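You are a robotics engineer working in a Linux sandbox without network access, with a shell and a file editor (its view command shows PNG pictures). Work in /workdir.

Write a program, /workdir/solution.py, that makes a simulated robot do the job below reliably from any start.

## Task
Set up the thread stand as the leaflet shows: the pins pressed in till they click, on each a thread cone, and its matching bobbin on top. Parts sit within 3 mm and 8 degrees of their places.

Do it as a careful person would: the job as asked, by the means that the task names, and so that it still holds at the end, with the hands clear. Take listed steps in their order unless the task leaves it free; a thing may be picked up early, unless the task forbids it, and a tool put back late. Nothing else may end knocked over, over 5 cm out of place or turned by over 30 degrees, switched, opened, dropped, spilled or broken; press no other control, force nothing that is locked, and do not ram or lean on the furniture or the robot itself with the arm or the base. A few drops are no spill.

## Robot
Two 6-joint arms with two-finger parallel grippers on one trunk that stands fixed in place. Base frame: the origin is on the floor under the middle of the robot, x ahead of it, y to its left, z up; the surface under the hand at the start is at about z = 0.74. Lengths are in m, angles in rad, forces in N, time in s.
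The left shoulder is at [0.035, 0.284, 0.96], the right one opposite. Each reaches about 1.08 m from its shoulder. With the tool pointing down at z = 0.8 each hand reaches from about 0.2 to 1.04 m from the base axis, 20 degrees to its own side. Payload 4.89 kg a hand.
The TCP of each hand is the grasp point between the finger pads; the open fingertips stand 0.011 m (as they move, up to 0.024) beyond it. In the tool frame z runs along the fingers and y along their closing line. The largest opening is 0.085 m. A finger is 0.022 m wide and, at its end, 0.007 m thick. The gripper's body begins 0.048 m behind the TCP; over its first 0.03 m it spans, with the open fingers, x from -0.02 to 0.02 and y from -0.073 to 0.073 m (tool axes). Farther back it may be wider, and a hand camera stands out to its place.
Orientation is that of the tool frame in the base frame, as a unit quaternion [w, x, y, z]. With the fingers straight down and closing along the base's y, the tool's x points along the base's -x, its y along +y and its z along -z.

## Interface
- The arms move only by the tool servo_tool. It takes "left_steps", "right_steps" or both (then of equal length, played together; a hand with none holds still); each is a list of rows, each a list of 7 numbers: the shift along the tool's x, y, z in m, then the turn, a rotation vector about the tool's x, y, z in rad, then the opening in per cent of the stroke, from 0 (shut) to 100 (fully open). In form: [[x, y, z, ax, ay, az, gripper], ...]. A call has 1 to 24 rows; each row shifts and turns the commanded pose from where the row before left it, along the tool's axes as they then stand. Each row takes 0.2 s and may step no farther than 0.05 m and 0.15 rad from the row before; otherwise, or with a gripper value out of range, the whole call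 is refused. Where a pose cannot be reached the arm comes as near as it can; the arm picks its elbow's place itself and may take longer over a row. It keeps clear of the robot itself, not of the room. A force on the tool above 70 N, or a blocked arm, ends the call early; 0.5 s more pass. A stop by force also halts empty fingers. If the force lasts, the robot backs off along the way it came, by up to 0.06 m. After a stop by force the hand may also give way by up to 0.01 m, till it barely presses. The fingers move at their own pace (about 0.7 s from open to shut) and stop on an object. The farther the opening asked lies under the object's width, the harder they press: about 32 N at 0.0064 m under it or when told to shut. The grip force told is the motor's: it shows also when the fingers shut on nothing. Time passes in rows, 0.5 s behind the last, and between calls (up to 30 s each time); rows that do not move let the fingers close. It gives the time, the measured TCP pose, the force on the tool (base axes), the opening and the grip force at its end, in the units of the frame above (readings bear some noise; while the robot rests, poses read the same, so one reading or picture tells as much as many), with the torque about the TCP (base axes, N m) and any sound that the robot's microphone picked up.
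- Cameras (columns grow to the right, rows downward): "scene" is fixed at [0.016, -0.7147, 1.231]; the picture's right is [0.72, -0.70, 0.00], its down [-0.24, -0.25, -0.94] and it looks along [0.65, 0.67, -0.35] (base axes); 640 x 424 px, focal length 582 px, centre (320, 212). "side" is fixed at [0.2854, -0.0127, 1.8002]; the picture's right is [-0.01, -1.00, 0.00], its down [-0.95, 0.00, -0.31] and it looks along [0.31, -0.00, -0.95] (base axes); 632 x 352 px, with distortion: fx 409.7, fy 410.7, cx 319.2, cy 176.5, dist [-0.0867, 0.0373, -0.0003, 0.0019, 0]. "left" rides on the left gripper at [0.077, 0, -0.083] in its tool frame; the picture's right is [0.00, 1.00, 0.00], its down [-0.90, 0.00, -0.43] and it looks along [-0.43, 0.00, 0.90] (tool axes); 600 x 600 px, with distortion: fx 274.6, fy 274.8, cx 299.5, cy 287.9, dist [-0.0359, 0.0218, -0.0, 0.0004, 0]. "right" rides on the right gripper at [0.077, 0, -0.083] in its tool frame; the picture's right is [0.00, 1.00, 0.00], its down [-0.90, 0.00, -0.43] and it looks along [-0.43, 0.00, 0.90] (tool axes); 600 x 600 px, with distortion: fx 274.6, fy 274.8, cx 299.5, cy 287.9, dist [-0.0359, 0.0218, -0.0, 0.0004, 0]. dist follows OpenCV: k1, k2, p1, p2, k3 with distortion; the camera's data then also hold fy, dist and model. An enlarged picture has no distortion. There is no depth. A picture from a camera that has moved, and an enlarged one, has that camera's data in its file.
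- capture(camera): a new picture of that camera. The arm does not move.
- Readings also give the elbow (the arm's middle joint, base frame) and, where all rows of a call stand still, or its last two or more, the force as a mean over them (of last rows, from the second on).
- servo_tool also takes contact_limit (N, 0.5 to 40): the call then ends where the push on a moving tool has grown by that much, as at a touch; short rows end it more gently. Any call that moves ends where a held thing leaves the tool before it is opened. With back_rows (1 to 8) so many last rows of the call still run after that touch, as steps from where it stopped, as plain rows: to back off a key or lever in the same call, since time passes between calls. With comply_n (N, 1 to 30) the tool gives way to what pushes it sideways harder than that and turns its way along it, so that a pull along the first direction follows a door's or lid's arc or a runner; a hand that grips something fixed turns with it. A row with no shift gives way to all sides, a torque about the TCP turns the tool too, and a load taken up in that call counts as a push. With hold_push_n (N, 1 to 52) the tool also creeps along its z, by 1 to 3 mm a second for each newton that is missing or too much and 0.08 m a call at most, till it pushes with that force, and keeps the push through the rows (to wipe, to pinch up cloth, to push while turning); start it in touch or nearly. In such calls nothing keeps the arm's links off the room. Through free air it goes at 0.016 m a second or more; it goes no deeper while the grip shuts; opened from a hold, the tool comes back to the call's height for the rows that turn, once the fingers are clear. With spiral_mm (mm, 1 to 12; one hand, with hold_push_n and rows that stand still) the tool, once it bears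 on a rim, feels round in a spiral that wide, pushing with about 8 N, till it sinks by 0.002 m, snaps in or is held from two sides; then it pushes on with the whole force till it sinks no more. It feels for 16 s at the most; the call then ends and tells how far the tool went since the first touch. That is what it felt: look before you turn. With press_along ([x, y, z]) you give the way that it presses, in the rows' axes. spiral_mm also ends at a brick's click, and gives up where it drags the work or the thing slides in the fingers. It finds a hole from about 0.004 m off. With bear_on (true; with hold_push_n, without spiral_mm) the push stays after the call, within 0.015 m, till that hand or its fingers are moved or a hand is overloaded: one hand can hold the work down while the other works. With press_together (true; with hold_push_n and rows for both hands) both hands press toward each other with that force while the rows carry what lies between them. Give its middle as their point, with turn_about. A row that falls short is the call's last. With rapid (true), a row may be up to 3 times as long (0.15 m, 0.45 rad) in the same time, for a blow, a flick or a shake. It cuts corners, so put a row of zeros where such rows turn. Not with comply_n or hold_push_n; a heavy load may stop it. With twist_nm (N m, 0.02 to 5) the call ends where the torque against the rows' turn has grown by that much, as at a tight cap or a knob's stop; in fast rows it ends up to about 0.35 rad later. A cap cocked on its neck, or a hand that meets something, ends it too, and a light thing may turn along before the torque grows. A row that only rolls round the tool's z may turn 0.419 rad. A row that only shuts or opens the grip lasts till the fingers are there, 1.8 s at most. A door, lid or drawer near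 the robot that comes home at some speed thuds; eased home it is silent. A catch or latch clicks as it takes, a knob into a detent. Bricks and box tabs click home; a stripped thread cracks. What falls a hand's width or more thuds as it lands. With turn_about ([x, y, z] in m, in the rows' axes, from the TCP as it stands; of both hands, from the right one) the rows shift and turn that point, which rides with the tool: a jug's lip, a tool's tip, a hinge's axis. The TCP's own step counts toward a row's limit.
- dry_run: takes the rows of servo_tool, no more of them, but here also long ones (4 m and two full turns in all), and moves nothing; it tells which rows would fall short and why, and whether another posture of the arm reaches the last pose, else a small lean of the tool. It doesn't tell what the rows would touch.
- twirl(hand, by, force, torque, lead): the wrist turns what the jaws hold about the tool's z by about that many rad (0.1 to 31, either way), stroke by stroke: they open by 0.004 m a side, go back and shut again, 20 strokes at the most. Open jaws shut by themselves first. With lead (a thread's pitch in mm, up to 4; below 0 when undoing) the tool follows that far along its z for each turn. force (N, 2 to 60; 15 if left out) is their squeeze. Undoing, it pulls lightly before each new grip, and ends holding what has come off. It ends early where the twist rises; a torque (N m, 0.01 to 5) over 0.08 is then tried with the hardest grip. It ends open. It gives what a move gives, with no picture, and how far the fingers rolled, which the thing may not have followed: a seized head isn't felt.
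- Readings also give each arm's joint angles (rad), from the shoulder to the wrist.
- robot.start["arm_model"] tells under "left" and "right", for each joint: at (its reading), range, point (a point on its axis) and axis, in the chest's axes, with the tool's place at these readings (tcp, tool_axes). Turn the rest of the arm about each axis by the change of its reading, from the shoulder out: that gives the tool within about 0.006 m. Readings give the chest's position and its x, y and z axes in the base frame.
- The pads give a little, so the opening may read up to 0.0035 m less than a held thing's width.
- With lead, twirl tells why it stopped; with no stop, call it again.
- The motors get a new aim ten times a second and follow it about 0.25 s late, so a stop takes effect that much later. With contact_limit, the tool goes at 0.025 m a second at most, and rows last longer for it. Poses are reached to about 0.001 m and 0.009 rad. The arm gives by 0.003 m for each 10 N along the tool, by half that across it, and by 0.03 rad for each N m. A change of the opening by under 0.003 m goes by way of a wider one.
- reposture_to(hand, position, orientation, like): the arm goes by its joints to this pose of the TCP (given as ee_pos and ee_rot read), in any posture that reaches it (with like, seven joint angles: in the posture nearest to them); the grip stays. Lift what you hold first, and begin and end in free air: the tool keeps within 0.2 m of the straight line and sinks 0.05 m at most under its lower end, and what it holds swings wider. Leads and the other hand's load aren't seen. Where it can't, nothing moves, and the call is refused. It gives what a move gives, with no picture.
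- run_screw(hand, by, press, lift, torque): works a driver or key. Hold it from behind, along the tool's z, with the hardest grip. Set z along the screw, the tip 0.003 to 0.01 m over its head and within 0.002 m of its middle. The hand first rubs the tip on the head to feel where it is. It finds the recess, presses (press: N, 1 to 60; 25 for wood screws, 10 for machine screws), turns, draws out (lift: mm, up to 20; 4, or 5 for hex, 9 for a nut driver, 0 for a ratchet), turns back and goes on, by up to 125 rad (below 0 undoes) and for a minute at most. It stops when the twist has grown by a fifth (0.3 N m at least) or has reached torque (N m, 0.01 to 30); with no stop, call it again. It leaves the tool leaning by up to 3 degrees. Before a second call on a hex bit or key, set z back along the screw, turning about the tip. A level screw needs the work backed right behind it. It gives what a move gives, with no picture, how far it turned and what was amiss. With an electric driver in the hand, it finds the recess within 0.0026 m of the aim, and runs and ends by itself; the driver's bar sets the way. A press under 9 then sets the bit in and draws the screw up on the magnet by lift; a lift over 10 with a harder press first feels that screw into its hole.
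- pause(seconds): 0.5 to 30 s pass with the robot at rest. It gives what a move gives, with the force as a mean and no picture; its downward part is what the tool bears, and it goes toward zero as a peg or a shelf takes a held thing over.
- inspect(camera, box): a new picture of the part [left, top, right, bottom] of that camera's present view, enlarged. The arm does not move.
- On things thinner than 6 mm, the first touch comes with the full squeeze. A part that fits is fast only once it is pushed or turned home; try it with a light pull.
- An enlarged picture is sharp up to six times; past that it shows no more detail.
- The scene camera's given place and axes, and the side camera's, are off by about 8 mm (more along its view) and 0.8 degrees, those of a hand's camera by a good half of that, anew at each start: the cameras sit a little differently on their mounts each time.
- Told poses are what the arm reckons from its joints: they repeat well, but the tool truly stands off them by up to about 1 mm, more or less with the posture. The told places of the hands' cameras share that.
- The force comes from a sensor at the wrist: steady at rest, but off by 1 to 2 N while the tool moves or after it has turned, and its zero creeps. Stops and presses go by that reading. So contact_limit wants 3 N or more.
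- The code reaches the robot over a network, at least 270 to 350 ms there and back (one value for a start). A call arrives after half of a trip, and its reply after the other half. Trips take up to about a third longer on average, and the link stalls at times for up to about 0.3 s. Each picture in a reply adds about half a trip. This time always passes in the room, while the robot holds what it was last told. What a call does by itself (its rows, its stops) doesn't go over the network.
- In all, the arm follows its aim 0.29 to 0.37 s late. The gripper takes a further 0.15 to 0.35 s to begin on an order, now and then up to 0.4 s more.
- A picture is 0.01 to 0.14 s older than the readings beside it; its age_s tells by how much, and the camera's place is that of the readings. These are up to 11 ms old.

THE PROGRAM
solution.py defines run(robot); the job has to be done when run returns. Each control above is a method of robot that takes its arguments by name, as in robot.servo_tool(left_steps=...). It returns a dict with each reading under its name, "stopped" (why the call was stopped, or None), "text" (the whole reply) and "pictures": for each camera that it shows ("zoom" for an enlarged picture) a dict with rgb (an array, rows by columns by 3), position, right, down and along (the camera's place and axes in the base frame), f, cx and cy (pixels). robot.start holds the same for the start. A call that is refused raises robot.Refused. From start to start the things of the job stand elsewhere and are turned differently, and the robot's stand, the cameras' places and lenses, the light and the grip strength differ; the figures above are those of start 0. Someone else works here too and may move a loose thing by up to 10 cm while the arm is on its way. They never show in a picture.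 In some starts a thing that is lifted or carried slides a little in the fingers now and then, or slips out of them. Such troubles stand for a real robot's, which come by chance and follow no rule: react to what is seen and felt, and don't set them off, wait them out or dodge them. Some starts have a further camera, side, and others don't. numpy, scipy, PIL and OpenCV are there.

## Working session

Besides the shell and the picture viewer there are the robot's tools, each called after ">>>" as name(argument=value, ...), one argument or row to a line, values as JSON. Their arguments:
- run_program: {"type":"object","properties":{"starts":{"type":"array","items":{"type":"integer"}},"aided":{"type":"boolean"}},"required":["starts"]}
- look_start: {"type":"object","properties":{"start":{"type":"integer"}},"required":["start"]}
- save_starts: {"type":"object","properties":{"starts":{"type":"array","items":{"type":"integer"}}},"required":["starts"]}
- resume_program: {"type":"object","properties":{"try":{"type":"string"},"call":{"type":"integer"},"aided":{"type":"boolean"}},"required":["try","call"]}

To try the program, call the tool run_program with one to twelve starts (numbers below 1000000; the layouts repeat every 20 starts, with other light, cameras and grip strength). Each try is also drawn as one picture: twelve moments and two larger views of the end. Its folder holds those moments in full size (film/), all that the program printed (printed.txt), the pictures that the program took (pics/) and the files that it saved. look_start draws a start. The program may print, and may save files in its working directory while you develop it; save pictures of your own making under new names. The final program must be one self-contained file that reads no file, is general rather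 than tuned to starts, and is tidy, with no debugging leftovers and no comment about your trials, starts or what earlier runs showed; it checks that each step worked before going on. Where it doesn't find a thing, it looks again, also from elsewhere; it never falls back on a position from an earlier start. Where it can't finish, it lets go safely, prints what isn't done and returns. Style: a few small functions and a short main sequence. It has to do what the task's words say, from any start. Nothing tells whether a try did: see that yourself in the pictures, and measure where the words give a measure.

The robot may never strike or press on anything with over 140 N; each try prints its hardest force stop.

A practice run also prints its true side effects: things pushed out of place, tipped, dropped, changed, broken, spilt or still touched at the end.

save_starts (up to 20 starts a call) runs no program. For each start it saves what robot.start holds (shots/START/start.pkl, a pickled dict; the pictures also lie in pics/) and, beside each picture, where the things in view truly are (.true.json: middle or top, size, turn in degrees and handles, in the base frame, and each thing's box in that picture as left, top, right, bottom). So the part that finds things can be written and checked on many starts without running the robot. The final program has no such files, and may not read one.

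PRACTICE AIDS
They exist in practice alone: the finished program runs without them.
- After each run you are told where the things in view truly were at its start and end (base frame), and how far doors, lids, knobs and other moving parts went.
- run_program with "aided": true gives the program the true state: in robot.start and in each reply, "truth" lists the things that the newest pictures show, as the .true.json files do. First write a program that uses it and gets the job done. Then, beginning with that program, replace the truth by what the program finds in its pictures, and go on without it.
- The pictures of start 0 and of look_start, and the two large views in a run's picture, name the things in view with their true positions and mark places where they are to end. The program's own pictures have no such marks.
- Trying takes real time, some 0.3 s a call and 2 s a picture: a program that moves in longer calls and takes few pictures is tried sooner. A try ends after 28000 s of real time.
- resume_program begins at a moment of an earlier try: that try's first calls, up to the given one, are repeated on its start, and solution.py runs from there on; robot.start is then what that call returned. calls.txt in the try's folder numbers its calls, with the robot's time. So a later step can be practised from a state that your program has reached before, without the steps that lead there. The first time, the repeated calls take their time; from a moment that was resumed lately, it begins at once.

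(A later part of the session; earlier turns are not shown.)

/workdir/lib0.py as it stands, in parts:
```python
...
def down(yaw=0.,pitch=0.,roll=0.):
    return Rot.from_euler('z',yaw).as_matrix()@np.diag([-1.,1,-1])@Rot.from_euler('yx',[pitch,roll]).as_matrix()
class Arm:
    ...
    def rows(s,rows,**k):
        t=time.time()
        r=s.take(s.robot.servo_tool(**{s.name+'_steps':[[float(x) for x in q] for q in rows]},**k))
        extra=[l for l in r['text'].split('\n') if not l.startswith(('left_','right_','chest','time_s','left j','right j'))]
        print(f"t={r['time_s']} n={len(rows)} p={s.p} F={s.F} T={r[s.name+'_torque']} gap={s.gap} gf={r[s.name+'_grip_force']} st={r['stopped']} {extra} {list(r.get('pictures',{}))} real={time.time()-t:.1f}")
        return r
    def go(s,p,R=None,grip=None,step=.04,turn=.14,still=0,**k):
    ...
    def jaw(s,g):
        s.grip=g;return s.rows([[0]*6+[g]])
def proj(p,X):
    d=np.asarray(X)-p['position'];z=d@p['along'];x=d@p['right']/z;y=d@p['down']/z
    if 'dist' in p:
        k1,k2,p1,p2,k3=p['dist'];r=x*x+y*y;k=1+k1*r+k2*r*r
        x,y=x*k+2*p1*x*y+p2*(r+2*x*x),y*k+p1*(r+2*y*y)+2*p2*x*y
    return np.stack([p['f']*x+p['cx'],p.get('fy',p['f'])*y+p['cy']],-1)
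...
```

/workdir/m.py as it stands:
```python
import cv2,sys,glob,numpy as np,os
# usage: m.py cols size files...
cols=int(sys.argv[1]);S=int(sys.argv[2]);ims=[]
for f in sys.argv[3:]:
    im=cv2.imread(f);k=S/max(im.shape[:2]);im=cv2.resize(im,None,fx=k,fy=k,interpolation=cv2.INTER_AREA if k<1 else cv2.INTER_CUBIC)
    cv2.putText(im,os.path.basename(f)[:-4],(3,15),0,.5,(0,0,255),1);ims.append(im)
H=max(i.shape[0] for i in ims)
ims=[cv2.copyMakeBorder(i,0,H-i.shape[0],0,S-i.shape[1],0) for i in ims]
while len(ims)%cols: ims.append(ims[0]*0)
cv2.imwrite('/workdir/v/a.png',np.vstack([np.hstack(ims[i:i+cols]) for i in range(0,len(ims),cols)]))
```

>>> resume_program(
  try="004_start0",
  call=32,
  aided=true,
)

```text
start 0: the program ran to its end; ended at 110 s after 39 calls; force stops 0; side effects: none; picture: runs/005_start0/film.png
truly, at the start (base frame, m): red thread cone middle [0.566, 0.254, 0.771], turned 16.0 degrees; large red bobbin middle [0.573, -0.177, 0.749], turned -177.0 degrees; orange thread cone middle [0.735, 0.155, 0.771], turned -56.0 degrees; large orange bobbin middle [0.744, -0.388, 0.749], turned -69.0 degrees; yellow thread cone middle [0.541, 0.044, 0.771], turned 74.0 degrees; large yellow bobbin middle [0.837, -0.394, 0.749], turned -140.0 degrees; green thread cone middle [0.668, 0.27, 0.771], turned -144.0 degrees; large green bobbin middle [0.635, -0.251, 0.749], turned -88.0 degrees; blue thread cone middle [0.813, 0.269, 0.771], turned 33.0 degrees; large blue bobbin middle [0.831, -0.03, 0.749], turned 85.0 degrees; purple thread cone middle [0.523, 0.181, 0.771], turned 178.0 degrees; large purple bobbin middle [0.568, -0.05, 0.749], turned 151.0 degrees; spool pin middle [0.738, -0.217, 0.798], turned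 -90.0 degrees; spool pin middle [0.738, -0.265, 0.798], turned -90.0 degrees; spool pin middle [0.738, -0.313, 0.798], turned -90.0 degrees; spool pin middle [0.786, -0.217, 0.798], turned -90.0 degrees
truly, at the end (base frame, m): red thread cone middle [0.566, 0.254, 0.771], turned 16.0 degrees; large red bobbin middle [0.573, -0.177, 0.749], turned -177.0 degrees; orange thread cone middle [0.735, 0.155, 0.771], turned -56.0 degrees; large orange bobbin middle [0.744, -0.388, 0.749], turned -69.0 degrees; yellow thread cone middle [0.652, -0.029, 0.802], turned 68.0 degrees; large yellow bobbin middle [0.837, -0.394, 0.749], turned -140.0 degrees; green thread cone middle [0.668, 0.27, 0.771], turned -144.0 degrees; large green bobbin middle [0.635, -0.251, 0.749], turned -88.0 degrees; blue thread cone middle [0.813, 0.269, 0.771], turned 33.0 degrees; large blue bobbin middle [0.831, -0.03, 0.749], turned 85.0 degrees; purple thread cone middle [0.523, 0.181, 0.771], turned 178.0 degrees; large purple bobbin middle [0.652, -0.029, 0.836], turned 149.0 degrees; spool pin middle [0.653, -0.029, 0.802], turned -91.0 degrees; spool pin middle [0.738, -0.265, 0.798], turned -90.0 degrees; spool pin middle [0.738, -0.313, 0.798], turned -90.0 degrees; spool pin middle [0.786, -0.217, 0.798], turned -90.0 degrees
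.5 -0.6] T=[-0.07, 0.15, 0.0] gap=0.042 gf=0.0 st=None [] [] real=2.3
    err [-0.05 -0.2   0.  ] [0.004 0.    0.006]
t=89.8 n=6 p=[ 0.5688 -0.0515  0.7841] F=[ 1.6  0.3 -0.1] T=[-0.04, 0.21, -0.01] gap=0.042 gf=0.1 st=None [] [] real=3.2
    err [ 0.05 -0.2   0.2 ] [-0.006  0.002 -0.004]
t=91.9 n=1 p=[ 0.5684 -0.0517  0.7647] F=[-0.6 -0.8  1.3] T=[0.05, -0.1, -0.01] gap=0.042 gf=0.0 st=stopped in row 1 (right hand): the force on the tool changed by as much as was asked; the commanded pose now lies on the row's line, as far along as the tool got ["stopped in row 1 (right hand): the force on the tool changed by as much as was asked; the commanded pose now lies on the row's line, as far along as the tool got"] [] real=2.8
    err [-0.35 -0.4   5.8 ] [ 0.    -0.002 -0.004]
t=93.5 n=3 p=[ 0.569  -0.0508  0.7691] F=[-0.5 -0.1 -0.1] T=[0.0, -0.08, -0.01] gap=0.0423 gf=0.1 st=None [] [] real=2.2
    err [ 0.25  0.5  -0.3 ] [ 0.    -0.002  0.006]
t=95.8 n=1 p=[ 0.569  -0.0508  0.7691] F=[ 0.2 -0.7 -0.5] T=[0.08, 0.0, -0.02] gap=0.0249 gf=31.6 st=None [] [] real=3.5
t=98.6 n=6 p=[ 0.5692 -0.051   0.919 ] F=[-0.2 -0.1 -0.5] T=[0.01, -0.03, -0.01] gap=0.0249 gf=31.8 st=None [] [] real=3.8
    err [ 0.2 -0.2 -0.1] [-0.004 -0.002 -0.004]
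   TRUE large purple bobbin [0.568, -0.051, 0.899] 0 [0.893, 0.904]
t=100.8 n=3 p=[ 0.6529 -0.0301  0.9124] F=[-0.9 -0.7 -0.1] T=[0.08, -0.14, -0.01] gap=0.0249 gf=31.4 st=None [] [] real=2.7
    err [ 0.15 -0.3  -0.5 ] [0.006 0.002 0.006]
t=102.4 n=3 p=[ 0.653  -0.0296  0.8827] F=[0.1 0.1 0.3] T=[-0.02, 0.01, 0.0] gap=0.0249 gf=32.3 st=None [] [] real=2.5
    err [0.25 0.2  0.3 ] [-0.002  0.008 -0.004]
t=105.4 n=2 p=[ 0.6539 -0.0294  0.8558] F=[0.  0.1 1.1] T=[-0.01, 0.01, 0.01] gap=0.0249 gf=31.9 st=stopped in row 2 (right hand): the force on the tool changed by as much as was asked; the commanded pose now lies on the row's line, as far along as the tool got ["stopped in row 2 (right hand): the force on the tool changed by as much as was asked; the commanded pose now lies on the row's line, as far along as the tool got"] [] real=6.6
    err [ 0.9  0.2 13.1] [ 0.002 -0.    -0.   ]
t=107.3 n=1 p=[ 0.653  -0.029   0.8556] F=[-0.3 -0.3 -0.4] T=[0.03, -0.03, 0.0] gap=0.0387 gf=0.0 st=None [] [] real=4.4
t=108.7 n=2 p=[ 0.6523 -0.0299  0.9359] F=[-0.7  0.2  0.1] T=[-0.03, -0.09, -0.01] gap=0.0387 gf=0.0 st=None [] [] real=1.4
    err [-0.7 -0.9  0.3] [ 0.    -0.006 -0.004]
   TRUE large purple bobbin [0.652, -0.029, 0.836] 1 [0.83, 0.841]
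```

```bash
cd /workdir; grep -v '^    err' runs/005*/printed.txt | cut -c1-300 | head -22; python m.py 4 450 runs/005*/pics/*zoom.png
```

```text
t=49.1 n=1 p=[ 0.6536 -0.0293  0.8402] F=[-0.5 -1.5 19.3] T=[-0.11, -0.07, 0.0] gap=0.006 gf=30.2 st=None [] [] real=2.6
t=51.4 n=1 p=[ 0.6535 -0.0295  0.8402] F=[-0.1 -0.5  1.4] T=[0.04, -0.01, 0.0] gap=0.0261 gf=0.1 st=None [] [] real=3.6
t=53.0 n=2 p=[ 0.6527 -0.0302  0.9116] F=[-0.4 -0.1  0.4] T=[0.01, -0.04, -0.02] gap=0.0261 gf=0.1 st=None [] [] real=1.7
t=54.8 n=4 p=[0.5424 0.0428 0.9097] F=[-0.4  0.2  0.7] T=[-0.04, -0.06, 0.0] gap=0.0549 gf=0.0 st=None [] [] real=2.8
t=56.9 n=5 p=[0.541  0.0437 0.796 ] F=[-0.2  0.3  0.6] T=[-0.05, -0.03, 0.0] gap=0.0549 gf=0.2 st=None [] [] real=2.5
t=59.3 n=1 p=[0.541  0.0437 0.7962] F=[0.  0.5 1. ] T=[-0.09, -0.04, 0.0] gap=0.0324 gf=31.5 st=None [] [] real=3.9
t=62.4 n=7 p=[0.5417 0.0433 0.996 ] F=[-0.2  0.2  0.1] T=[-0.04, -0.02, 0.0] gap=0.0324 gf=31.9 st=None [] [] real=5.0
   TRUE yellow thread cone [0.54, 0.044, 0.971] 0 [0.943, 0.999]
t=67.0 n=15 p=[ 0.4504 -0.0999  1.0501] F=[-4.2 -1.8  1.4] T=[0.08, 0.01, 0.33] gap=0.0324 gf=31.4 st=None [] [] real=9.2
t=71.3 n=13 p=[0.5422 0.0427 0.9958] F=[-0.8 -0.1 -0.1] T=[-0.01, -0.12, 0.01] gap=0.0324 gf=31.9 st=None [] [] real=8.1
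t=73.1 n=4 p=[ 0.653  -0.0291  0.9515] F=[-0.4 -0.6  0.9] T=[0.04, -0.06, -0.01] gap=0.0324 gf=31.3 st=None [] [] real=4.1
t=75.0 n=4 p=[ 0.6523 -0.0296  0.9096] F=[-0.7 -1.1  0.7] T=[0.15, -0.1, 0.02] gap=0.0324 gf=31.9 st=None [] [] real=3.9
t=80.7 n=3 p=[ 0.6534 -0.0298  0.8271] F=[1.2 0.1 1.6] T=[0.03, -0.04, -0.01] gap=0.0324 gf=32.5 st=stopped in row 3 (right hand): the force on the tool changed by as much as was asked; the commanded pose now lies on the row's line, as far along as the tool got ["stopped in row 3 (right hand): the f
   TRUE yellow thread cone [0.652, -0.029, 0.802] 0 [0.774, 0.83]
t=83.7 n=1 p=[ 0.653  -0.0306  0.827 ] F=[ 0.8  0.9 -0.1] T=[-0.13, 0.12, -0.02] gap=0.0471 gf=0.1 st=None [] [] real=3.6
t=85.3 n=3 p=[ 0.6529 -0.0305  0.9268] F=[ 0.7  0.5 -0.1] T=[-0.08, 0.1, -0.02] gap=0.0471 gf=0.1 st=None [] [] real=1.9
   TRUE yellow thread cone [0.652, -0.03, 0.802] 0 [0.774, 0.83]
t=87.6 n=3 p=[ 0.5687 -0.0515  0.9139] F=[ 1.1  0.5 -0.6] T=[-0.07, 0.15, 0.0] gap=0.042 gf=0.0 st=None [] [] real=2.3
t=89.8 n=6 p=[ 0.5688 -0.0515  0.7841] F=[ 1.6  0.3 -0.1] T=[-0.04, 0.21, -0.01] gap=0.042 gf=0.1 st=None [] [] real=3.2
t=91.9 n=1 p=[ 0.5684 -0.0517  0.7647] F=[-0.6 -0.8  1.3] T=[0.05, -0.1, -0.01] gap=0.042 gf=0.0 st=stopped in row 1 (right hand): the force on the tool changed by as much as was asked; the commanded pose now lies on the row's line, as far along as the tool got ["stopped in row 1 (right hand): the f
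t=93.5 n=3 p=[ 0.569  -0.0508  0.7691] F=[-0.5 -0.1 -0.1] T=[0.0, -0.08, -0.01] gap=0.0423 gf=0.1 st=None [] [] real=2.2
t=95.8 n=1 p=[ 0.569  -0.0508  0.7691] F=[ 0.2 -0.7 -0.5] T=[0.08, 0.0, -0.02] gap=0.0249 gf=31.6 st=None [] [] real=3.5
```

View /workdir/v/a.png

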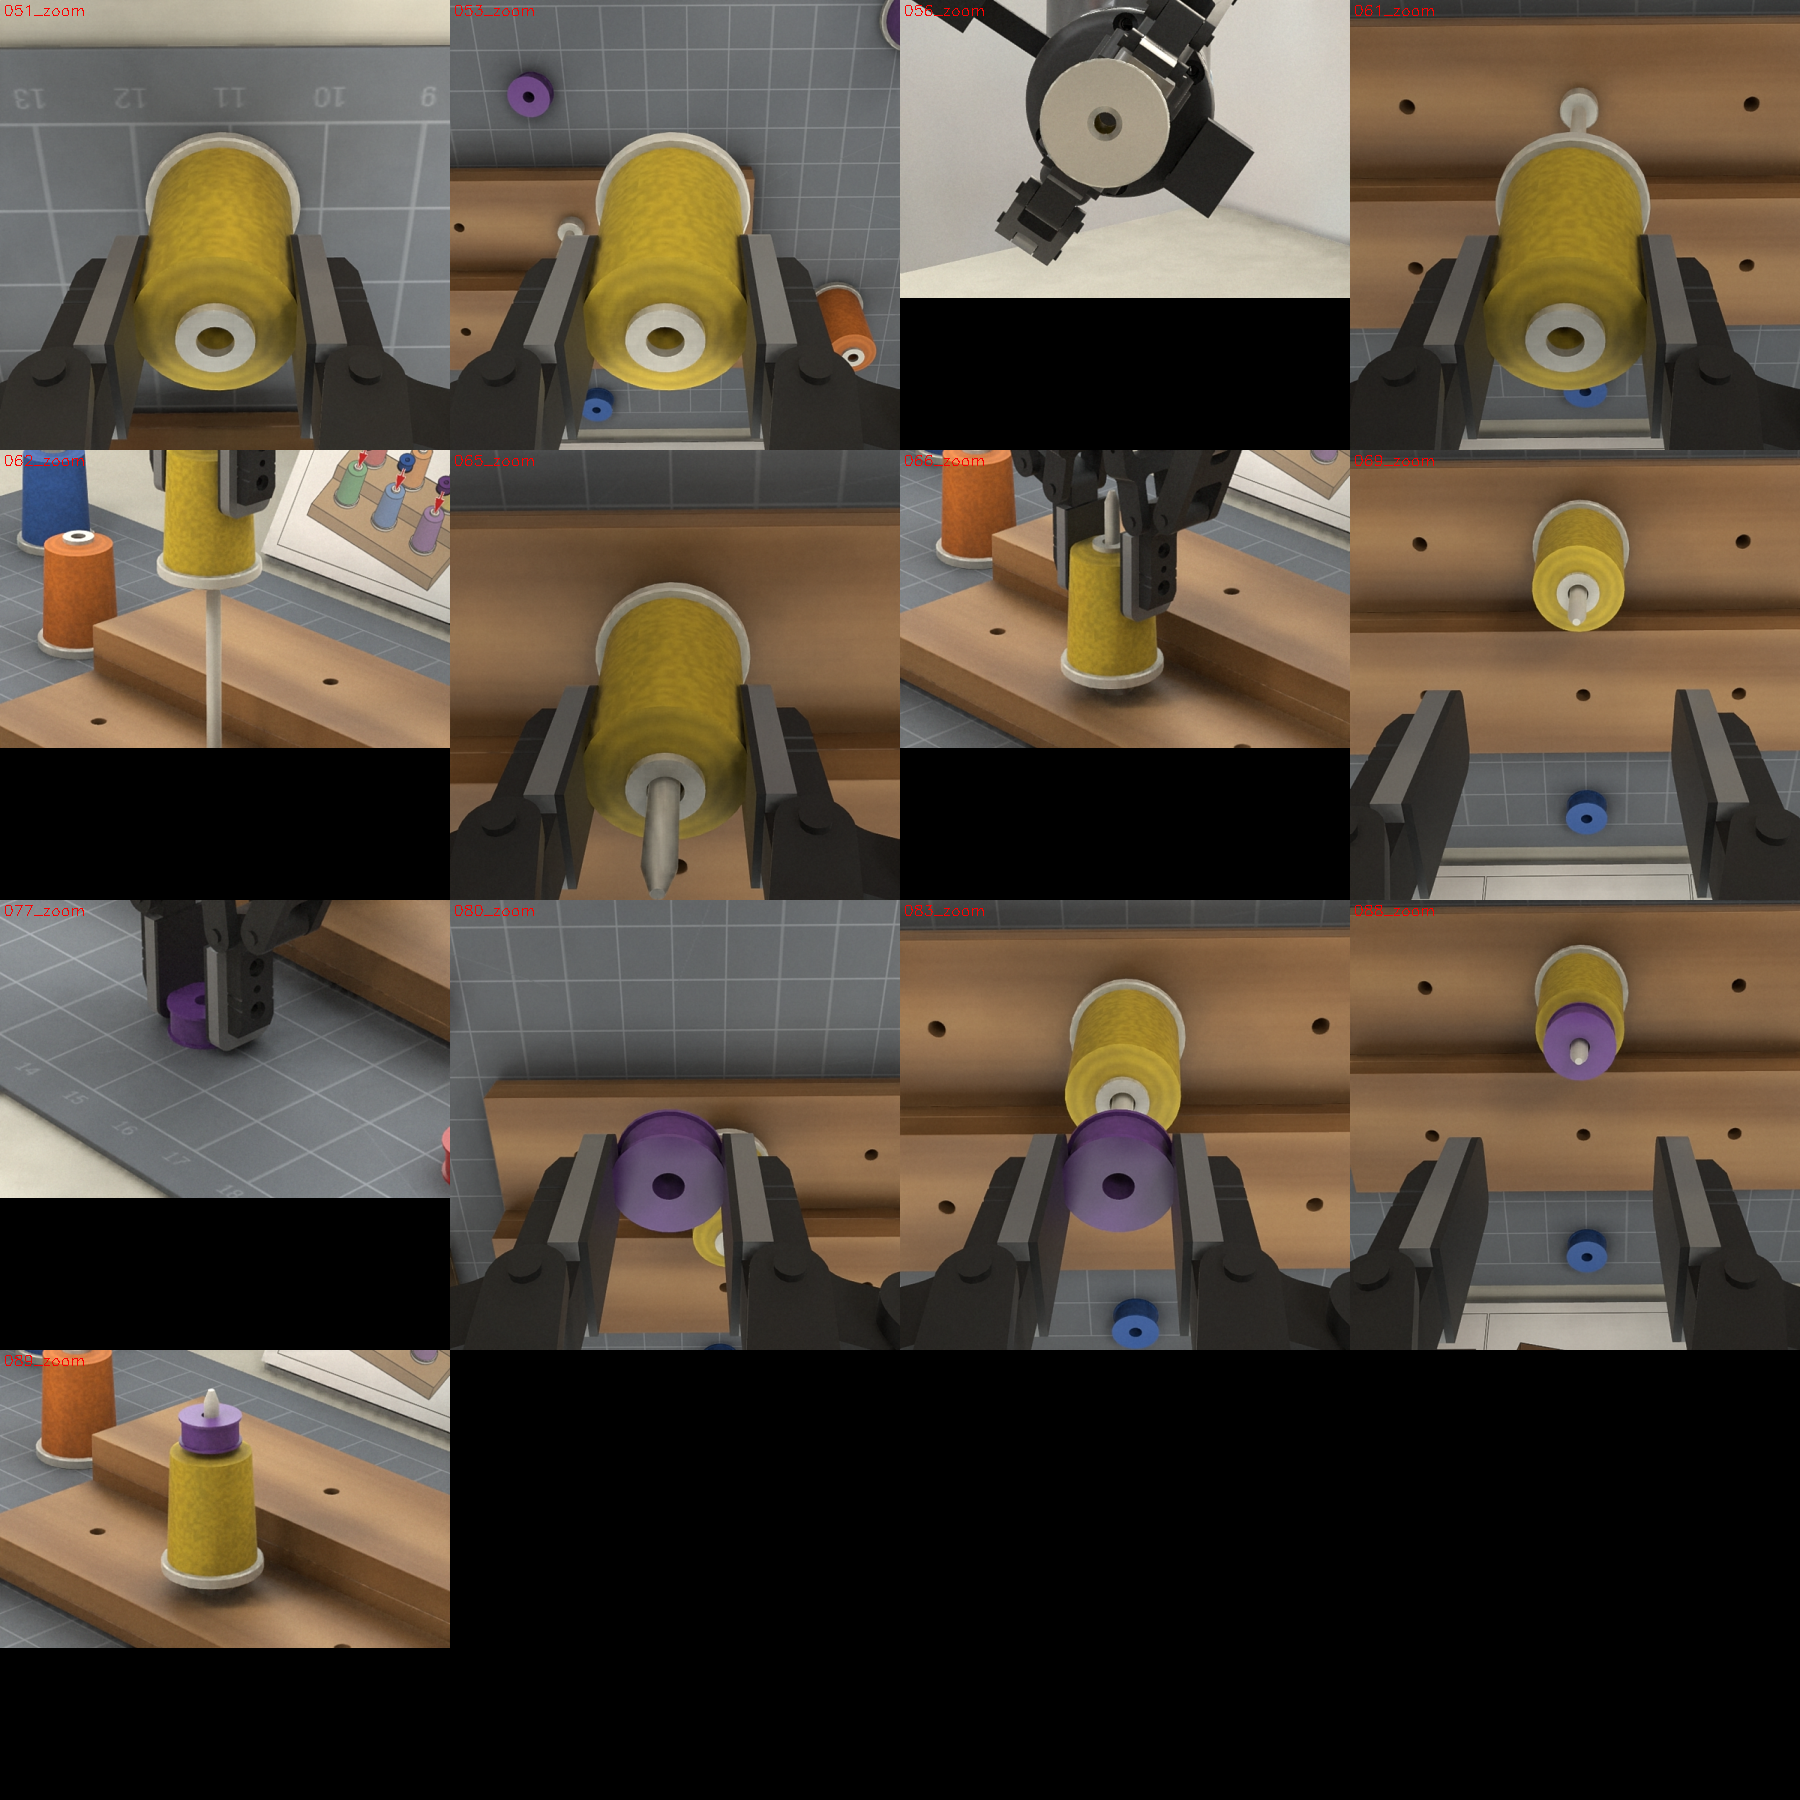

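```bash
cd /workdir; cat > p4.py <<'E'
def run(robot):
    a=Arm(robot,'right');l=Arm(robot,'left');D=[]
    def hand(cam,box=[0,0,600,600]): 
        z=robot.inspect(camera=cam,box=box);D.append((cam,a.r,z));print(z['text']);return z['pictures']['zoom']
    l.go([0.62,0.25,1.05],down(0,.4));hand('left')
    a.go([0.62,-0.25,1.05],down(0,.4));hand('right')
    # left camera looks level toward -y
    l.go([0.5,0.14,0.99],down(-np.pi/2,-1.12))
    P=np.array([0.738,-0.217,0.848])
    a.go(P+[0,0,.06],down(),grip=30)
    a.go(P+[0,0,-.008],down());a.jaw(0)
    a.go(a.p+[0,0,.15],down())
    a.go([.5,-.08,1.0],down());p=hand('left')
    hand('left',[250,250,350,350])
    a.go([.5,-.08,.88],down());hand('left',[150,80,450,380])
    a.go([.5,-.08,.88],down(np.pi/2));hand('left',[150,80,450,380])
    a.go([.5,-.12,.88],down(np.pi/2))
    a.jaw(55);a.go([.5,-.08,.88],down(np.pi/2));hand('left',[150,80,450,380])
    a.go([.55,-.1,.95],down(),grip=0);hand('right')
    a.go([.65,-.17,.85],down());a.go([.65,-.17,.775],down())
    a.go([.65,-.145,.775],down(),contact_limit=14,still=2);a.go([.65,-.17,.775],down())
    a.go([.69,-.265,.775],down());a.go([.715,-.265,.775],down(),contact_limit=14,still=2)
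    a.go([.68,-.265,.775],down());a.go([.68,-.265,.95],down());a.go([.55,-.1,.95],down());hand('right')
    pickle.dump(D,open('d1.pkl','wb'))
E
sed -i "s/st={r\['stopped'\]} {extra}/{[e[:110] for e in extra]}/" lib0.py; cat lib0.py p4.py > solution.py
```

```text
(no output)
```

>>> run_program(
  starts=[0,20],
  aided=true,
)

```text
start 0: the program ran to its end; ended at 52 s after 32 calls; force stops 0; side effects: none; picture: runs/006_start0/film.png
truly, at the start (base frame, m): red thread cone middle [0.566, 0.254, 0.771], turned 16.0 degrees; large red bobbin middle [0.573, -0.177, 0.749], turned -177.0 degrees; orange thread cone middle [0.735, 0.155, 0.771], turned -56.0 degrees; large orange bobbin middle [0.744, -0.388, 0.749], turned -69.0 degrees; yellow thread cone middle [0.541, 0.044, 0.771], turned 74.0 degrees; large yellow bobbin middle [0.837, -0.394, 0.749], turned -140.0 degrees; green thread cone middle [0.668, 0.27, 0.771], turned -144.0 degrees; large green bobbin middle [0.635, -0.251, 0.749], turned -88.0 degrees; blue thread cone middle [0.813, 0.269, 0.771], turned 33.0 degrees; large blue bobbin middle [0.831, -0.03, 0.749], turned 85.0 degrees; purple thread cone middle [0.523, 0.181, 0.771], turned 178.0 degrees; large purple bobbin middle [0.568, -0.05, 0.749], turned 151.0 degrees; spool pin middle [0.738, -0.217, 0.798], turned -90.0 degrees; spool pin middle [0.738, -0.265, 0.798], turned -90.0 degrees; spool pin middle [0.738, -0.313, 0.798], turned -90.0 degrees; spool pin middle [0.786, -0.217, 0.798], turned -90.0 degrees
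truly, at the end (base frame, m): red thread cone middle [0.566, 0.255, 0.771], turned 16.0 degrees; large red bobbin middle [0.573, -0.176, 0.749], turned -177.0 degrees; orange thread cone middle [0.735, 0.156, 0.771], turned -56.0 degrees; large orange bobbin middle [0.744, -0.387, 0.749], turned -69.0 degrees; yellow thread cone middle [0.541, 0.045, 0.771], turned 74.0 degrees; large yellow bobbin middle [0.837, -0.393, 0.749], turned -140.0 degrees; green thread cone middle [0.668, 0.271, 0.771], turned -144.0 degrees; large green bobbin middle [0.635, -0.25, 0.749], turned -88.0 degrees; blue thread cone middle [0.813, 0.27, 0.771], turned 33.0 degrees; large blue bobbin middle [0.831, -0.029, 0.749], turned 85.0 degrees; purple thread cone middle [0.523, 0.182, 0.771], turned 178.0 degrees; large purple bobbin middle [0.568, -0.049, 0.749], turned 151.0 degrees; spool pin middle [0.5, -0.12, 0.792], turned 2.0 degrees; spool pin middle [0.748, -0.264, 0.798], turned -90.0 degrees; spool pin middle [0.748, -0.312, 0.798], turned -90.0 degrees; spool pin middle [0.796, -0.216, 0.798], turned -90.0 degrees
.09, 0.01] gap=0.006 gf=30.4 [] [] real=2.2
    err [ 0.9 -0.4  0.3] [-0.006 -0.002  0.002]
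1.97 times; it has an f, cx and cy of its own
t=25.1 n=12 p=[ 0.4998 -0.0803  0.8802] F=[-4.5 -2.1  0.2] T=[0.17, -0.64, 0.02] gap=0.006 gf=30.5 [] [] real=3.4
    err [-0.2 -0.3  0.2] [-0.     -0.0028 -0.0057]
1.97 times; it has an f, cx and cy of its own
t=27.0 n=1 p=[ 0.4997 -0.1202  0.8799] F=[-4.6 -1.4 -0.2] T=[0.05, -0.62, 0.02] gap=0.006 gf=30.1 [] [] real=1.3
    err [-0.3 -0.2 -0.1] [ 0.0028 -0.      0.    ]
t=28.9 n=1 p=[ 0.5001 -0.1196  0.8799] F=[-4.2 -0.8 -0.6] T=[-0.02, -0.6, 0.02] gap=0.0471 gf=0.1 [] [] real=1.5
t=30.2 n=1 p=[ 0.4995 -0.08    0.8798] F=[-5.1 -1.7 -0.1] T=[0.12, -0.75, 0.04] gap=0.0471 gf=0.1 [] [] real=0.9
    err [-0.5  0.  -0.2] [-0.0071 -0.0014  0.    ]
1.97 times; it has an f, cx and cy of its own
t=34.2 n=12 p=[ 0.5498 -0.1007  0.9499] F=[-0.2 -0.2  0.5] T=[0.01, -0.04, -0.02] gap=0.0 gf=25.0 [] [] real=2.5
    err [-0.2 -0.7 -0.1] [0.002 0.    0.   ]
0.99 times; it has an f, cx and cy of its own
t=36.6 n=4 p=[ 0.6505 -0.17    0.8495] F=[-0.3  0.   0.2] T=[-0.02, -0.06, 0.0] gap=0.0 gf=24.0 [] [] real=1.5
    err [ 0.5  0.  -0.5] [0.004 0.002 0.002]
t=38.1 n=2 p=[ 0.6504 -0.1698  0.7755] F=[-0.1 -0.5  1.5] T=[0.03, -0.04, 0.01] gap=0.0 gf=23.5 [] [] real=1.6
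    err [0.4 0.2 0.5] [0.002 0.    0.002]
t=40.5 n=3 p=[ 0.6496 -0.1465  0.7746] F=[-1.6 -5.2  1.3] T=[-0.03, -0.03, -0.04] gap=0.0 gf=24.3 [] [] real=5.7
    err [-0.4 -1.5 -0.4] [-0.004  0.002 -0.002]
t=41.8 n=1 p=[ 0.6503 -0.1682  0.7747] F=[ 0.7  0.3 -0.2] T=[-0.04, 0.1, -0.01] gap=0.0 gf=24.1 [] [] real=2.7
    err [ 0.3  1.8 -0.3] [ 0.002 -0.006 -0.002]
t=43.5 n=3 p=[ 0.6897 -0.265   0.7755] F=[ 0.1  0.1 -1. ] T=[-0.01, 0.04, -0.01] gap=0.0 gf=23.8 [] [] real=1.8
    err [-0.3  0.   0.5] [-0.002  0.002 -0.002]
t=45.9 n=3 p=[ 0.7156 -0.2648  0.7749] F=[ 0.1 -0.6 -0.1] T=[0.1, 0.05, 0.01] gap=0.0 gf=22.1 [] [] real=2.8
    err [ 0.6  0.2 -0.1] [ 0.004 -0.004  0.   ]
t=47.1 n=1 p=[ 0.6794 -0.2654  0.7753] F=[ 0.3 -0.4  0.5] T=[0.07, 0.05, 0.0] gap=0.0 gf=24.4 [] [] real=1.6
    err [-0.6 -0.4  0.3] [-0.004  0.     0.   ]
t=49.2 n=5 p=[ 0.68   -0.2653  0.9495] F=[ 0.  -0.7 -0.2] T=[0.1, 0.0, -0.01] gap=0.0 gf=24.9 [] [] real=2.1
    err [ 0.  -0.3 -0.5] [0.004 0.004 0.   ]
t=51.4 n=6 p=[ 0.55   -0.1003  0.9497] F=[ 0.8 -0.4  0.1] T=[0.08, 0.08, 0.0] gap=0.0 gf=24.5 [] [] real=1.8
    err [ 0.  -0.3 -0.3] [-0.004 -0.002 -0.002]
0.99 times; it has an f, cx and cy of its own

start 20: the program ran to its end; ended at 50 s after 32 calls; force stops 0; side effects: none; picture: runs/006_start20/film.png
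truly, at the start (base frame, m): red thread cone middle [0.566, 0.254, 0.771], turned 16.0 degrees; large red bobbin middle [0.573, -0.177, 0.749], turned -177.0 degrees; orange thread cone middle [0.735, 0.155, 0.771], turned -56.0 degrees; large orange bobbin middle [0.744, -0.388, 0.749], turned -69.0 degrees; yellow thread cone middle [0.541, 0.044, 0.771], turned 74.0 degrees; large yellow bobbin middle [0.837, -0.394, 0.749], turned -140.0 degrees; green thread cone middle [0.668, 0.27, 0.771], turned -144.0 degrees; large green bobbin middle [0.635, -0.251, 0.749], turned -88.0 degrees; blue thread cone middle [0.813, 0.269, 0.771], turned 33.0 degrees; large blue bobbin middle [0.831, -0.03, 0.749], turned 85.0 degrees; purple thread cone middle [0.523, 0.181, 0.771], turned 178.0 degrees; large purple bobbin middle [0.568, -0.05, 0.749], turned 151.0 degrees; spool pin middle [0.738, -0.217, 0.798], turned -90.0 degrees; spool pin middle [0.738, -0.265, 0.798], turned -90.0 degrees; spool pin middle [0.738, -0.313, 0.798], turned -90.0 degrees; spool pin middle [0.786, -0.217, 0.798], turned -90.0 degrees
truly, at the end (base frame, m): red thread cone middle [0.566, 0.254, 0.771], turned 16.0 degrees; large red bobbin middle [0.573, -0.177, 0.749], turned -177.0 degrees; orange thread cone middle [0.735, 0.155, 0.771], turned -56.0 degrees; large orange bobbin middle [0.744, -0.388, 0.749], turned -69.0 degrees; yellow thread cone middle [0.541, 0.044, 0.771], turned 74.0 degrees; large yellow bobbin middle [0.837, -0.394, 0.749], turned -140.0 degrees; green thread cone middle [0.668, 0.27, 0.771], turned -144.0 degrees; large green bobbin middle [0.635, -0.251, 0.749], turned -88.0 degrees; blue thread cone middle [0.813, 0.269, 0.771], turned 33.0 degrees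; large blue bobbin middle [0.831, -0.03, 0.749], turned 84.0 degrees; purple thread cone middle [0.523, 0.181, 0.771], turned 178.0 degrees; large purple bobbin middle [0.568, -0.05, 0.749], turned 151.0 degrees; spool pin middle [0.459, -0.075, 0.746], turned -161.0 degrees; spool pin middle [0.747, -0.265, 0.798], turned -90.0 degrees; spool pin middle [0.747, -0.313, 0.798], turned -90.0 degrees; spool pin middle [0.794, -0.217, 0.798], turned -90.0 degrees
  0.2] T=[0.11, 0.03, 0.01] gap=0.0059 gf=42.2 [] [] real=2.0
    err [ 0.  -0.2 -0.3] [0. 0. 0.]
1.97 times; it has an f, cx and cy of its own
t=24.6 n=12 p=[ 0.5    -0.0802  0.8798] F=[-0.4  1.9 -0.2] T=[-0.29, -0.08, -0.09] gap=0.0059 gf=41.5 [] [] real=3.2
    err [ 0.  -0.2 -0.2] [ 0.      0.0028 -0.0057]
1.97 times; it has an f, cx and cy of its own
t=26.2 n=1 p=[ 0.5001 -0.1202  0.8803] F=[ 0.4  2.  -0.7] T=[-0.3, 0.02, -0.09] gap=0.0059 gf=42.2 [] [] real=1.3
    err [ 0.1 -0.2  0.3] [ 0.0028 -0.      0.0028]
t=28.0 n=1 p=[ 0.5001 -0.1199  0.8802] F=[-0.1  1.8 -0.5] T=[-0.27, -0.05, -0.1] gap=0.0464 gf=0.1 [] [] real=1.8
t=29.2 n=1 p=[ 0.4997 -0.0796  0.8799] F=[ 0.1  1.7 -1. ] T=[-0.25, -0.01, -0.09] gap=0.0464 gf=0.1 [] [] real=0.9
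    err [-0.3  0.4 -0.1] [0.     0.     0.0028]
1.97 times; it has an f, cx and cy of its own
t=33.1 n=12 p=[ 0.5497 -0.1007  0.9499] F=[-0.2 -0.2 -0.4] T=[0.02, -0.04, 0.0] gap=0.0 gf=35.1 [] [] real=2.6
    err [-0.3 -0.7 -0.1] [ 0.002 -0.002  0.   ]
0.99 times; it has an f, cx and cy of its own
t=35.4 n=4 p=[ 0.6506 -0.1703  0.8501] F=[0.  0.4 0.1] T=[-0.06, 0.0, 0.0] gap=0.0 gf=35.6 [] [] real=1.5
    err [ 0.6 -0.3  0.1] [-0.004  0.002 -0.004]
t=36.7 n=2 p=[ 0.6499 -0.1694  0.775 ] F=[ 0.1  0.3 -0.2] T=[-0.05, 0.0, 0.01] gap=0.0 gf=35.4 [] [] real=1.1
    err [-0.1  0.6  0. ] [-0.002 -0.004  0.004]
t=39.0 n=3 p=[ 0.6497 -0.1472  0.7751] F=[-0.7 -5.4  1.9] T=[0.0, -0.01, -0.03] gap=0.0 gf=35.2 [] [] real=3.8
    err [-0.3 -2.2  0.1] [0.002 0.002 0.002]
t=40.1 n=1 p=[ 0.6506 -0.1683  0.7751] F=[-0.1  0.1  0.1] T=[-0.02, -0.01, 0.0] gap=0.0 gf=35.6 [] [] real=1.6
    err [0.6 1.7 0.1] [ 0.004  0.    -0.006]
t=41.7 n=3 p=[ 0.6902 -0.2644  0.7747] F=[0.1 0.2 0. ] T=[-0.05, 0.0, -0.01] gap=0.0 gf=35.6 [] [] real=1.3
    err [ 0.2  0.6 -0.3] [0.    0.    0.004]
t=44.0 n=3 p=[ 0.7147 -0.2654  0.775 ] F=[-0.7 -0.3 -0.1] T=[0.02, -0.04, 0.0] gap=0.0 gf=34.4 [] [] real=2.8
    err [-0.3 -0.4  0. ] [-0.004  0.     0.004]
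t=45.3 n=1 p=[ 0.6803 -0.265   0.7754] F=[ 0.2 -0.2  0.4] T=[0.03, 0.03, 0.01] gap=0.0 gf=35.1 [] [] real=2.1
    err [0.3 0.  0.4] [-0.002 -0.004 -0.004]
t=47.2 n=5 p=[ 0.6803 -0.2655  0.9499] F=[ 0.  -0.1  0. ] T=[0.01, 0.0, -0.01] gap=0.0 gf=35.0 [] [] real=2.1
    err [ 0.3 -0.5 -0.1] [ 0.     0.006 -0.006]
t=49.4 n=6 p=[ 0.5496 -0.1005  0.9499] F=[ 0.5 -0.2 -0.3] T=[0.04, 0.06, 0.01] gap=0.0 gf=35.7 [] [] real=1.8
    err [-0.4 -0.5 -0.1] [0.004 0.    0.002]
0.99 times; it has an f, cx and cy of its own
```

```bash
cd /workdir; ls -la --time-style=full-iso runs/00[67]*/pics/*zoom.png | awk '{print $7,$9}' | sed -n '1p;9p;10p;18p';  python m.py 3 600 runs/006*/pics/*zoom.png
```

```text
00:00:00.000000000 runs/006_start0/pics/002_zoom.png
00:00:00.000000000 runs/006_start0/pics/040_zoom.png
00:00:00.000000000 runs/006_start20/pics/002_zoom.png
00:00:00.000000000 runs/006_start20/pics/039_zoom.png
```

View /workdir/v/a.png

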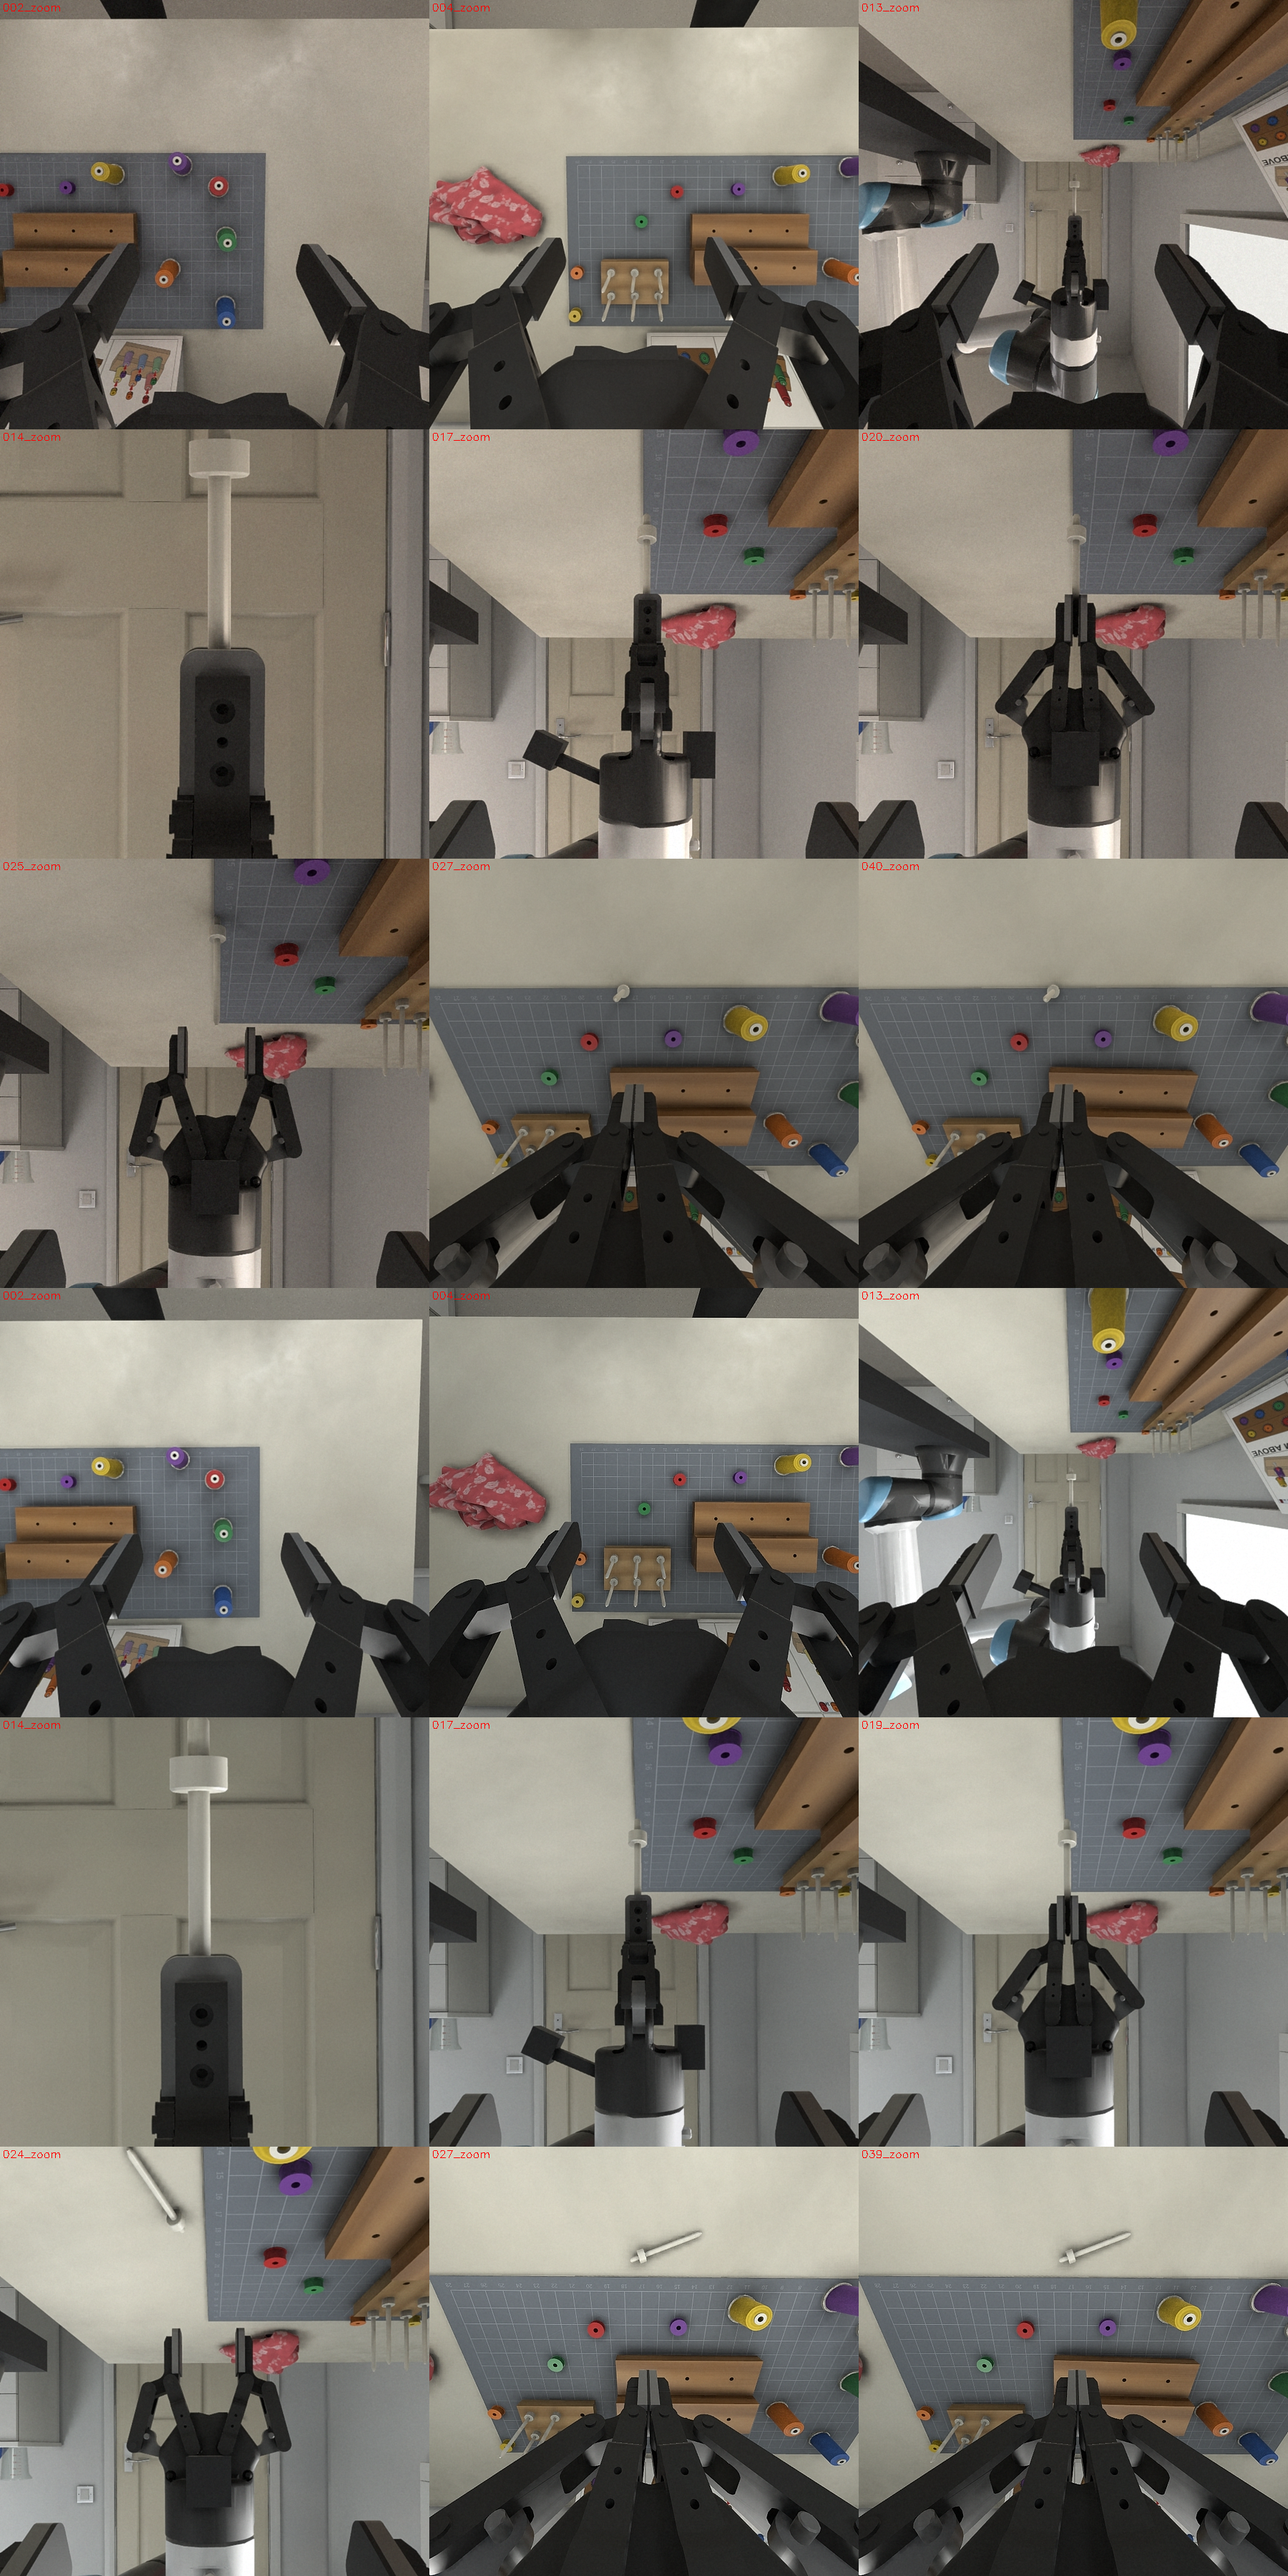

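```bash
cd /workdir; cat > t1.py <<'E'
from lib0 import *
np.set_printoptions(precision=2,suppress=True,linewidth=200)
def rel(r,p,n):
    R=Rot.from_quat(r[n+'_ee_rot'],scalar_first=True).as_matrix();t=np.array(r[n+'_ee_pos'])
    return np.r_[(p['position']-R@[.077,0,-.083]-t)*1000, R.T@p['along']*1000]
A=np.array([np.r_[rel(d,d['pictures']['left'],'left'),rel(d,d['pictures']['right'],'right')] for d in (pickle.load(open(f'shots/{s}/start.pkl','rb')) for s in range(20))])
print(A[:6]);print(A.mean(0),A.std(0))
for f in ['004_start0','005_start0']:
    B=np.array([rel(r,z['pictures']['zoom'],'right') for r,z in pickle.load(open(f'runs/{f}/d1.pkl','rb'))]);print(B.mean(0),B.std(0))
for f in ['006_start0','006_start20']:
    for c,r,z in pickle.load(open(f'runs/{f}/d1.pkl','rb'))[:4]: p=z['pictures']['zoom'];print(c,rel(r,p,c),p['f'],p['cx'],p['cy'])
m=pickle.load(open('shots/3/start.pkl','rb'))['arm_model']['right'];P=np.array(m['point']);print(np.linalg.norm(np.diff(np.r_[P,[m['tcp']]],axis=0),axis=1)*1000,m['range'], (P-P[0])@m['axis'][1]*1000)
for s in range(20):
    d=pickle.load(open(f'shots/{s}/start.pkl','rb'))
    if abs(d['right_ee_rot'][2])<.99 or abs(d['left_ee_rot'][2])<.99 or s==10: print(s,d['right_ee_rot'],d['left_ee_rot'],d['right_joint angles'],d['left_joint angles'])
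E
python t1.py; python - <<'E'
from lib0 import *
D=pickle.load(open('/workdir/runs/006_start20/d1.pkl','rb'));ims=[]
for k in (4,5,6):
    c,r,z=D[k];p=z['pictures']['zoom'];t=np.array(r['right_ee_pos'])
    g=np.arange(-.12,.12,.0005);h=np.arange(.16,-.04,-.0005)
    X=t+g[None,:,None]*[1,0,0]+h[:,None,None]*[0,0,1];uv=proj(p,X).astype('f')
    im=cv2.remap(p['rgb'][:,:,::-1],uv[...,0],uv[...,1],cv2.INTER_CUBIC);im=(255*(im/255)**.6).astype('u1')
    for a in range(0,480,40): im[::4,a]=(0,0,255)
    for a in range(0,400,40): im[a,::4]=(0,0,255)
    im[320,::2]=(0,255,0);im[::2,240]=(0,255,0);ims.append(im)
cv2.imwrite('/workdir/v/a.png',np.hstack(ims))
E
```

```text
[[   0.2     0.85    0.5  -430.7    -1.16  902.5    -0.6     1.37   -0.7  -430.     -0.51  902.9 ]
 [   0.9    -0.05    0.5  -430.6    -0.04  902.5     1.3     0.15   -0.8  -431.4     0.76  902.2 ]
 [   0.9     0.55    0.5  -430.7    -0.36  902.5     0.5     1.3    -1.   -430.3     1.    902.7 ]
 [   0.4    -0.52    0.6  -430.7     0.77  902.5     1.73   -0.7    -0.69 -429.99    0.1   902.83]
 [  -0.67   -0.65    0.15 -431.8     2.26  901.94    0.1    -1.4    -0.6  -430.6     1.2   902.6 ]
 [   0.3     0.55    0.5  -430.2     0.16  902.7    -0.03    1.45   -0.65 -430.3     0.44  902.66]]
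[   0.14    0.03    0.4  -430.1     0.01  902.77    0.21    0.03   -0.71 -430.01    0.28  902.83] [0.59 0.52 0.13 0.89 1.08 0.43 0.97 0.96 0.13 0.87 0.93 0.43]
[  -0.6     1.33   -0.88 -430.62    0.05  902.5 ] [0.19 0.25 0.09 0.31 0.59 0.21]
[  -0.71    1.37   -0.74 -430.43   -0.31  902.61] [0.16 0.14 0.22 0.79 0.63 0.39]
left [133.9   53.45   0.4  -46.71   3.11 998.9 ] 271.5 299.8 288.3
right [  -0.47    1.44   -0.36 -428.91    1.14  903.36] 271.5 299.8 288.3
left [   0.06    0.95    0.62 -429.58    1.86  903.06] 271.5 299.8 288.3
left [   0.06    0.95    0.62 -429.58    1.86  903.06] 1642.6 296.9 227.3
left [ 62.3 -78.8  49.4 -45.    4.1 999. ] 271.5 299.8 288.3
right [   2.     -0.09   -0.82 -425.41   -1.72  905.01] 271.5 299.8 288.3
left [  -0.04   -0.91    0.7  -429.17    1.22  903.24] 271.5 299.8 288.3
left [   0.16   -0.91    0.8  -429.17    1.22  903.24] 1642.6 296.9 227.3
[138.01   0.   444.77 391.96 127.03 141.39 142.  ] [[-2.96706, 2.96706], [-1.65806, 1.95477], [0.0, 0.0], [0.03491, 2.86234], [-1.15192, 4.76475], [-2.96706, 2.96706], [-3.05433, 3.05433]] [  0.   138.01 138.01   7.03   7.   134.03 134.03]
10 [-0.001, 0.0, 1.0, 0.001] [0.0, 0.0, 1.0, 0.0] [-0.785, -0.326, 0.0, 1.895, 1.567, 1.571, -0.785] [-0.103, 0.386, 0.0, 1.415, 1.801, 1.571, -0.103]
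```

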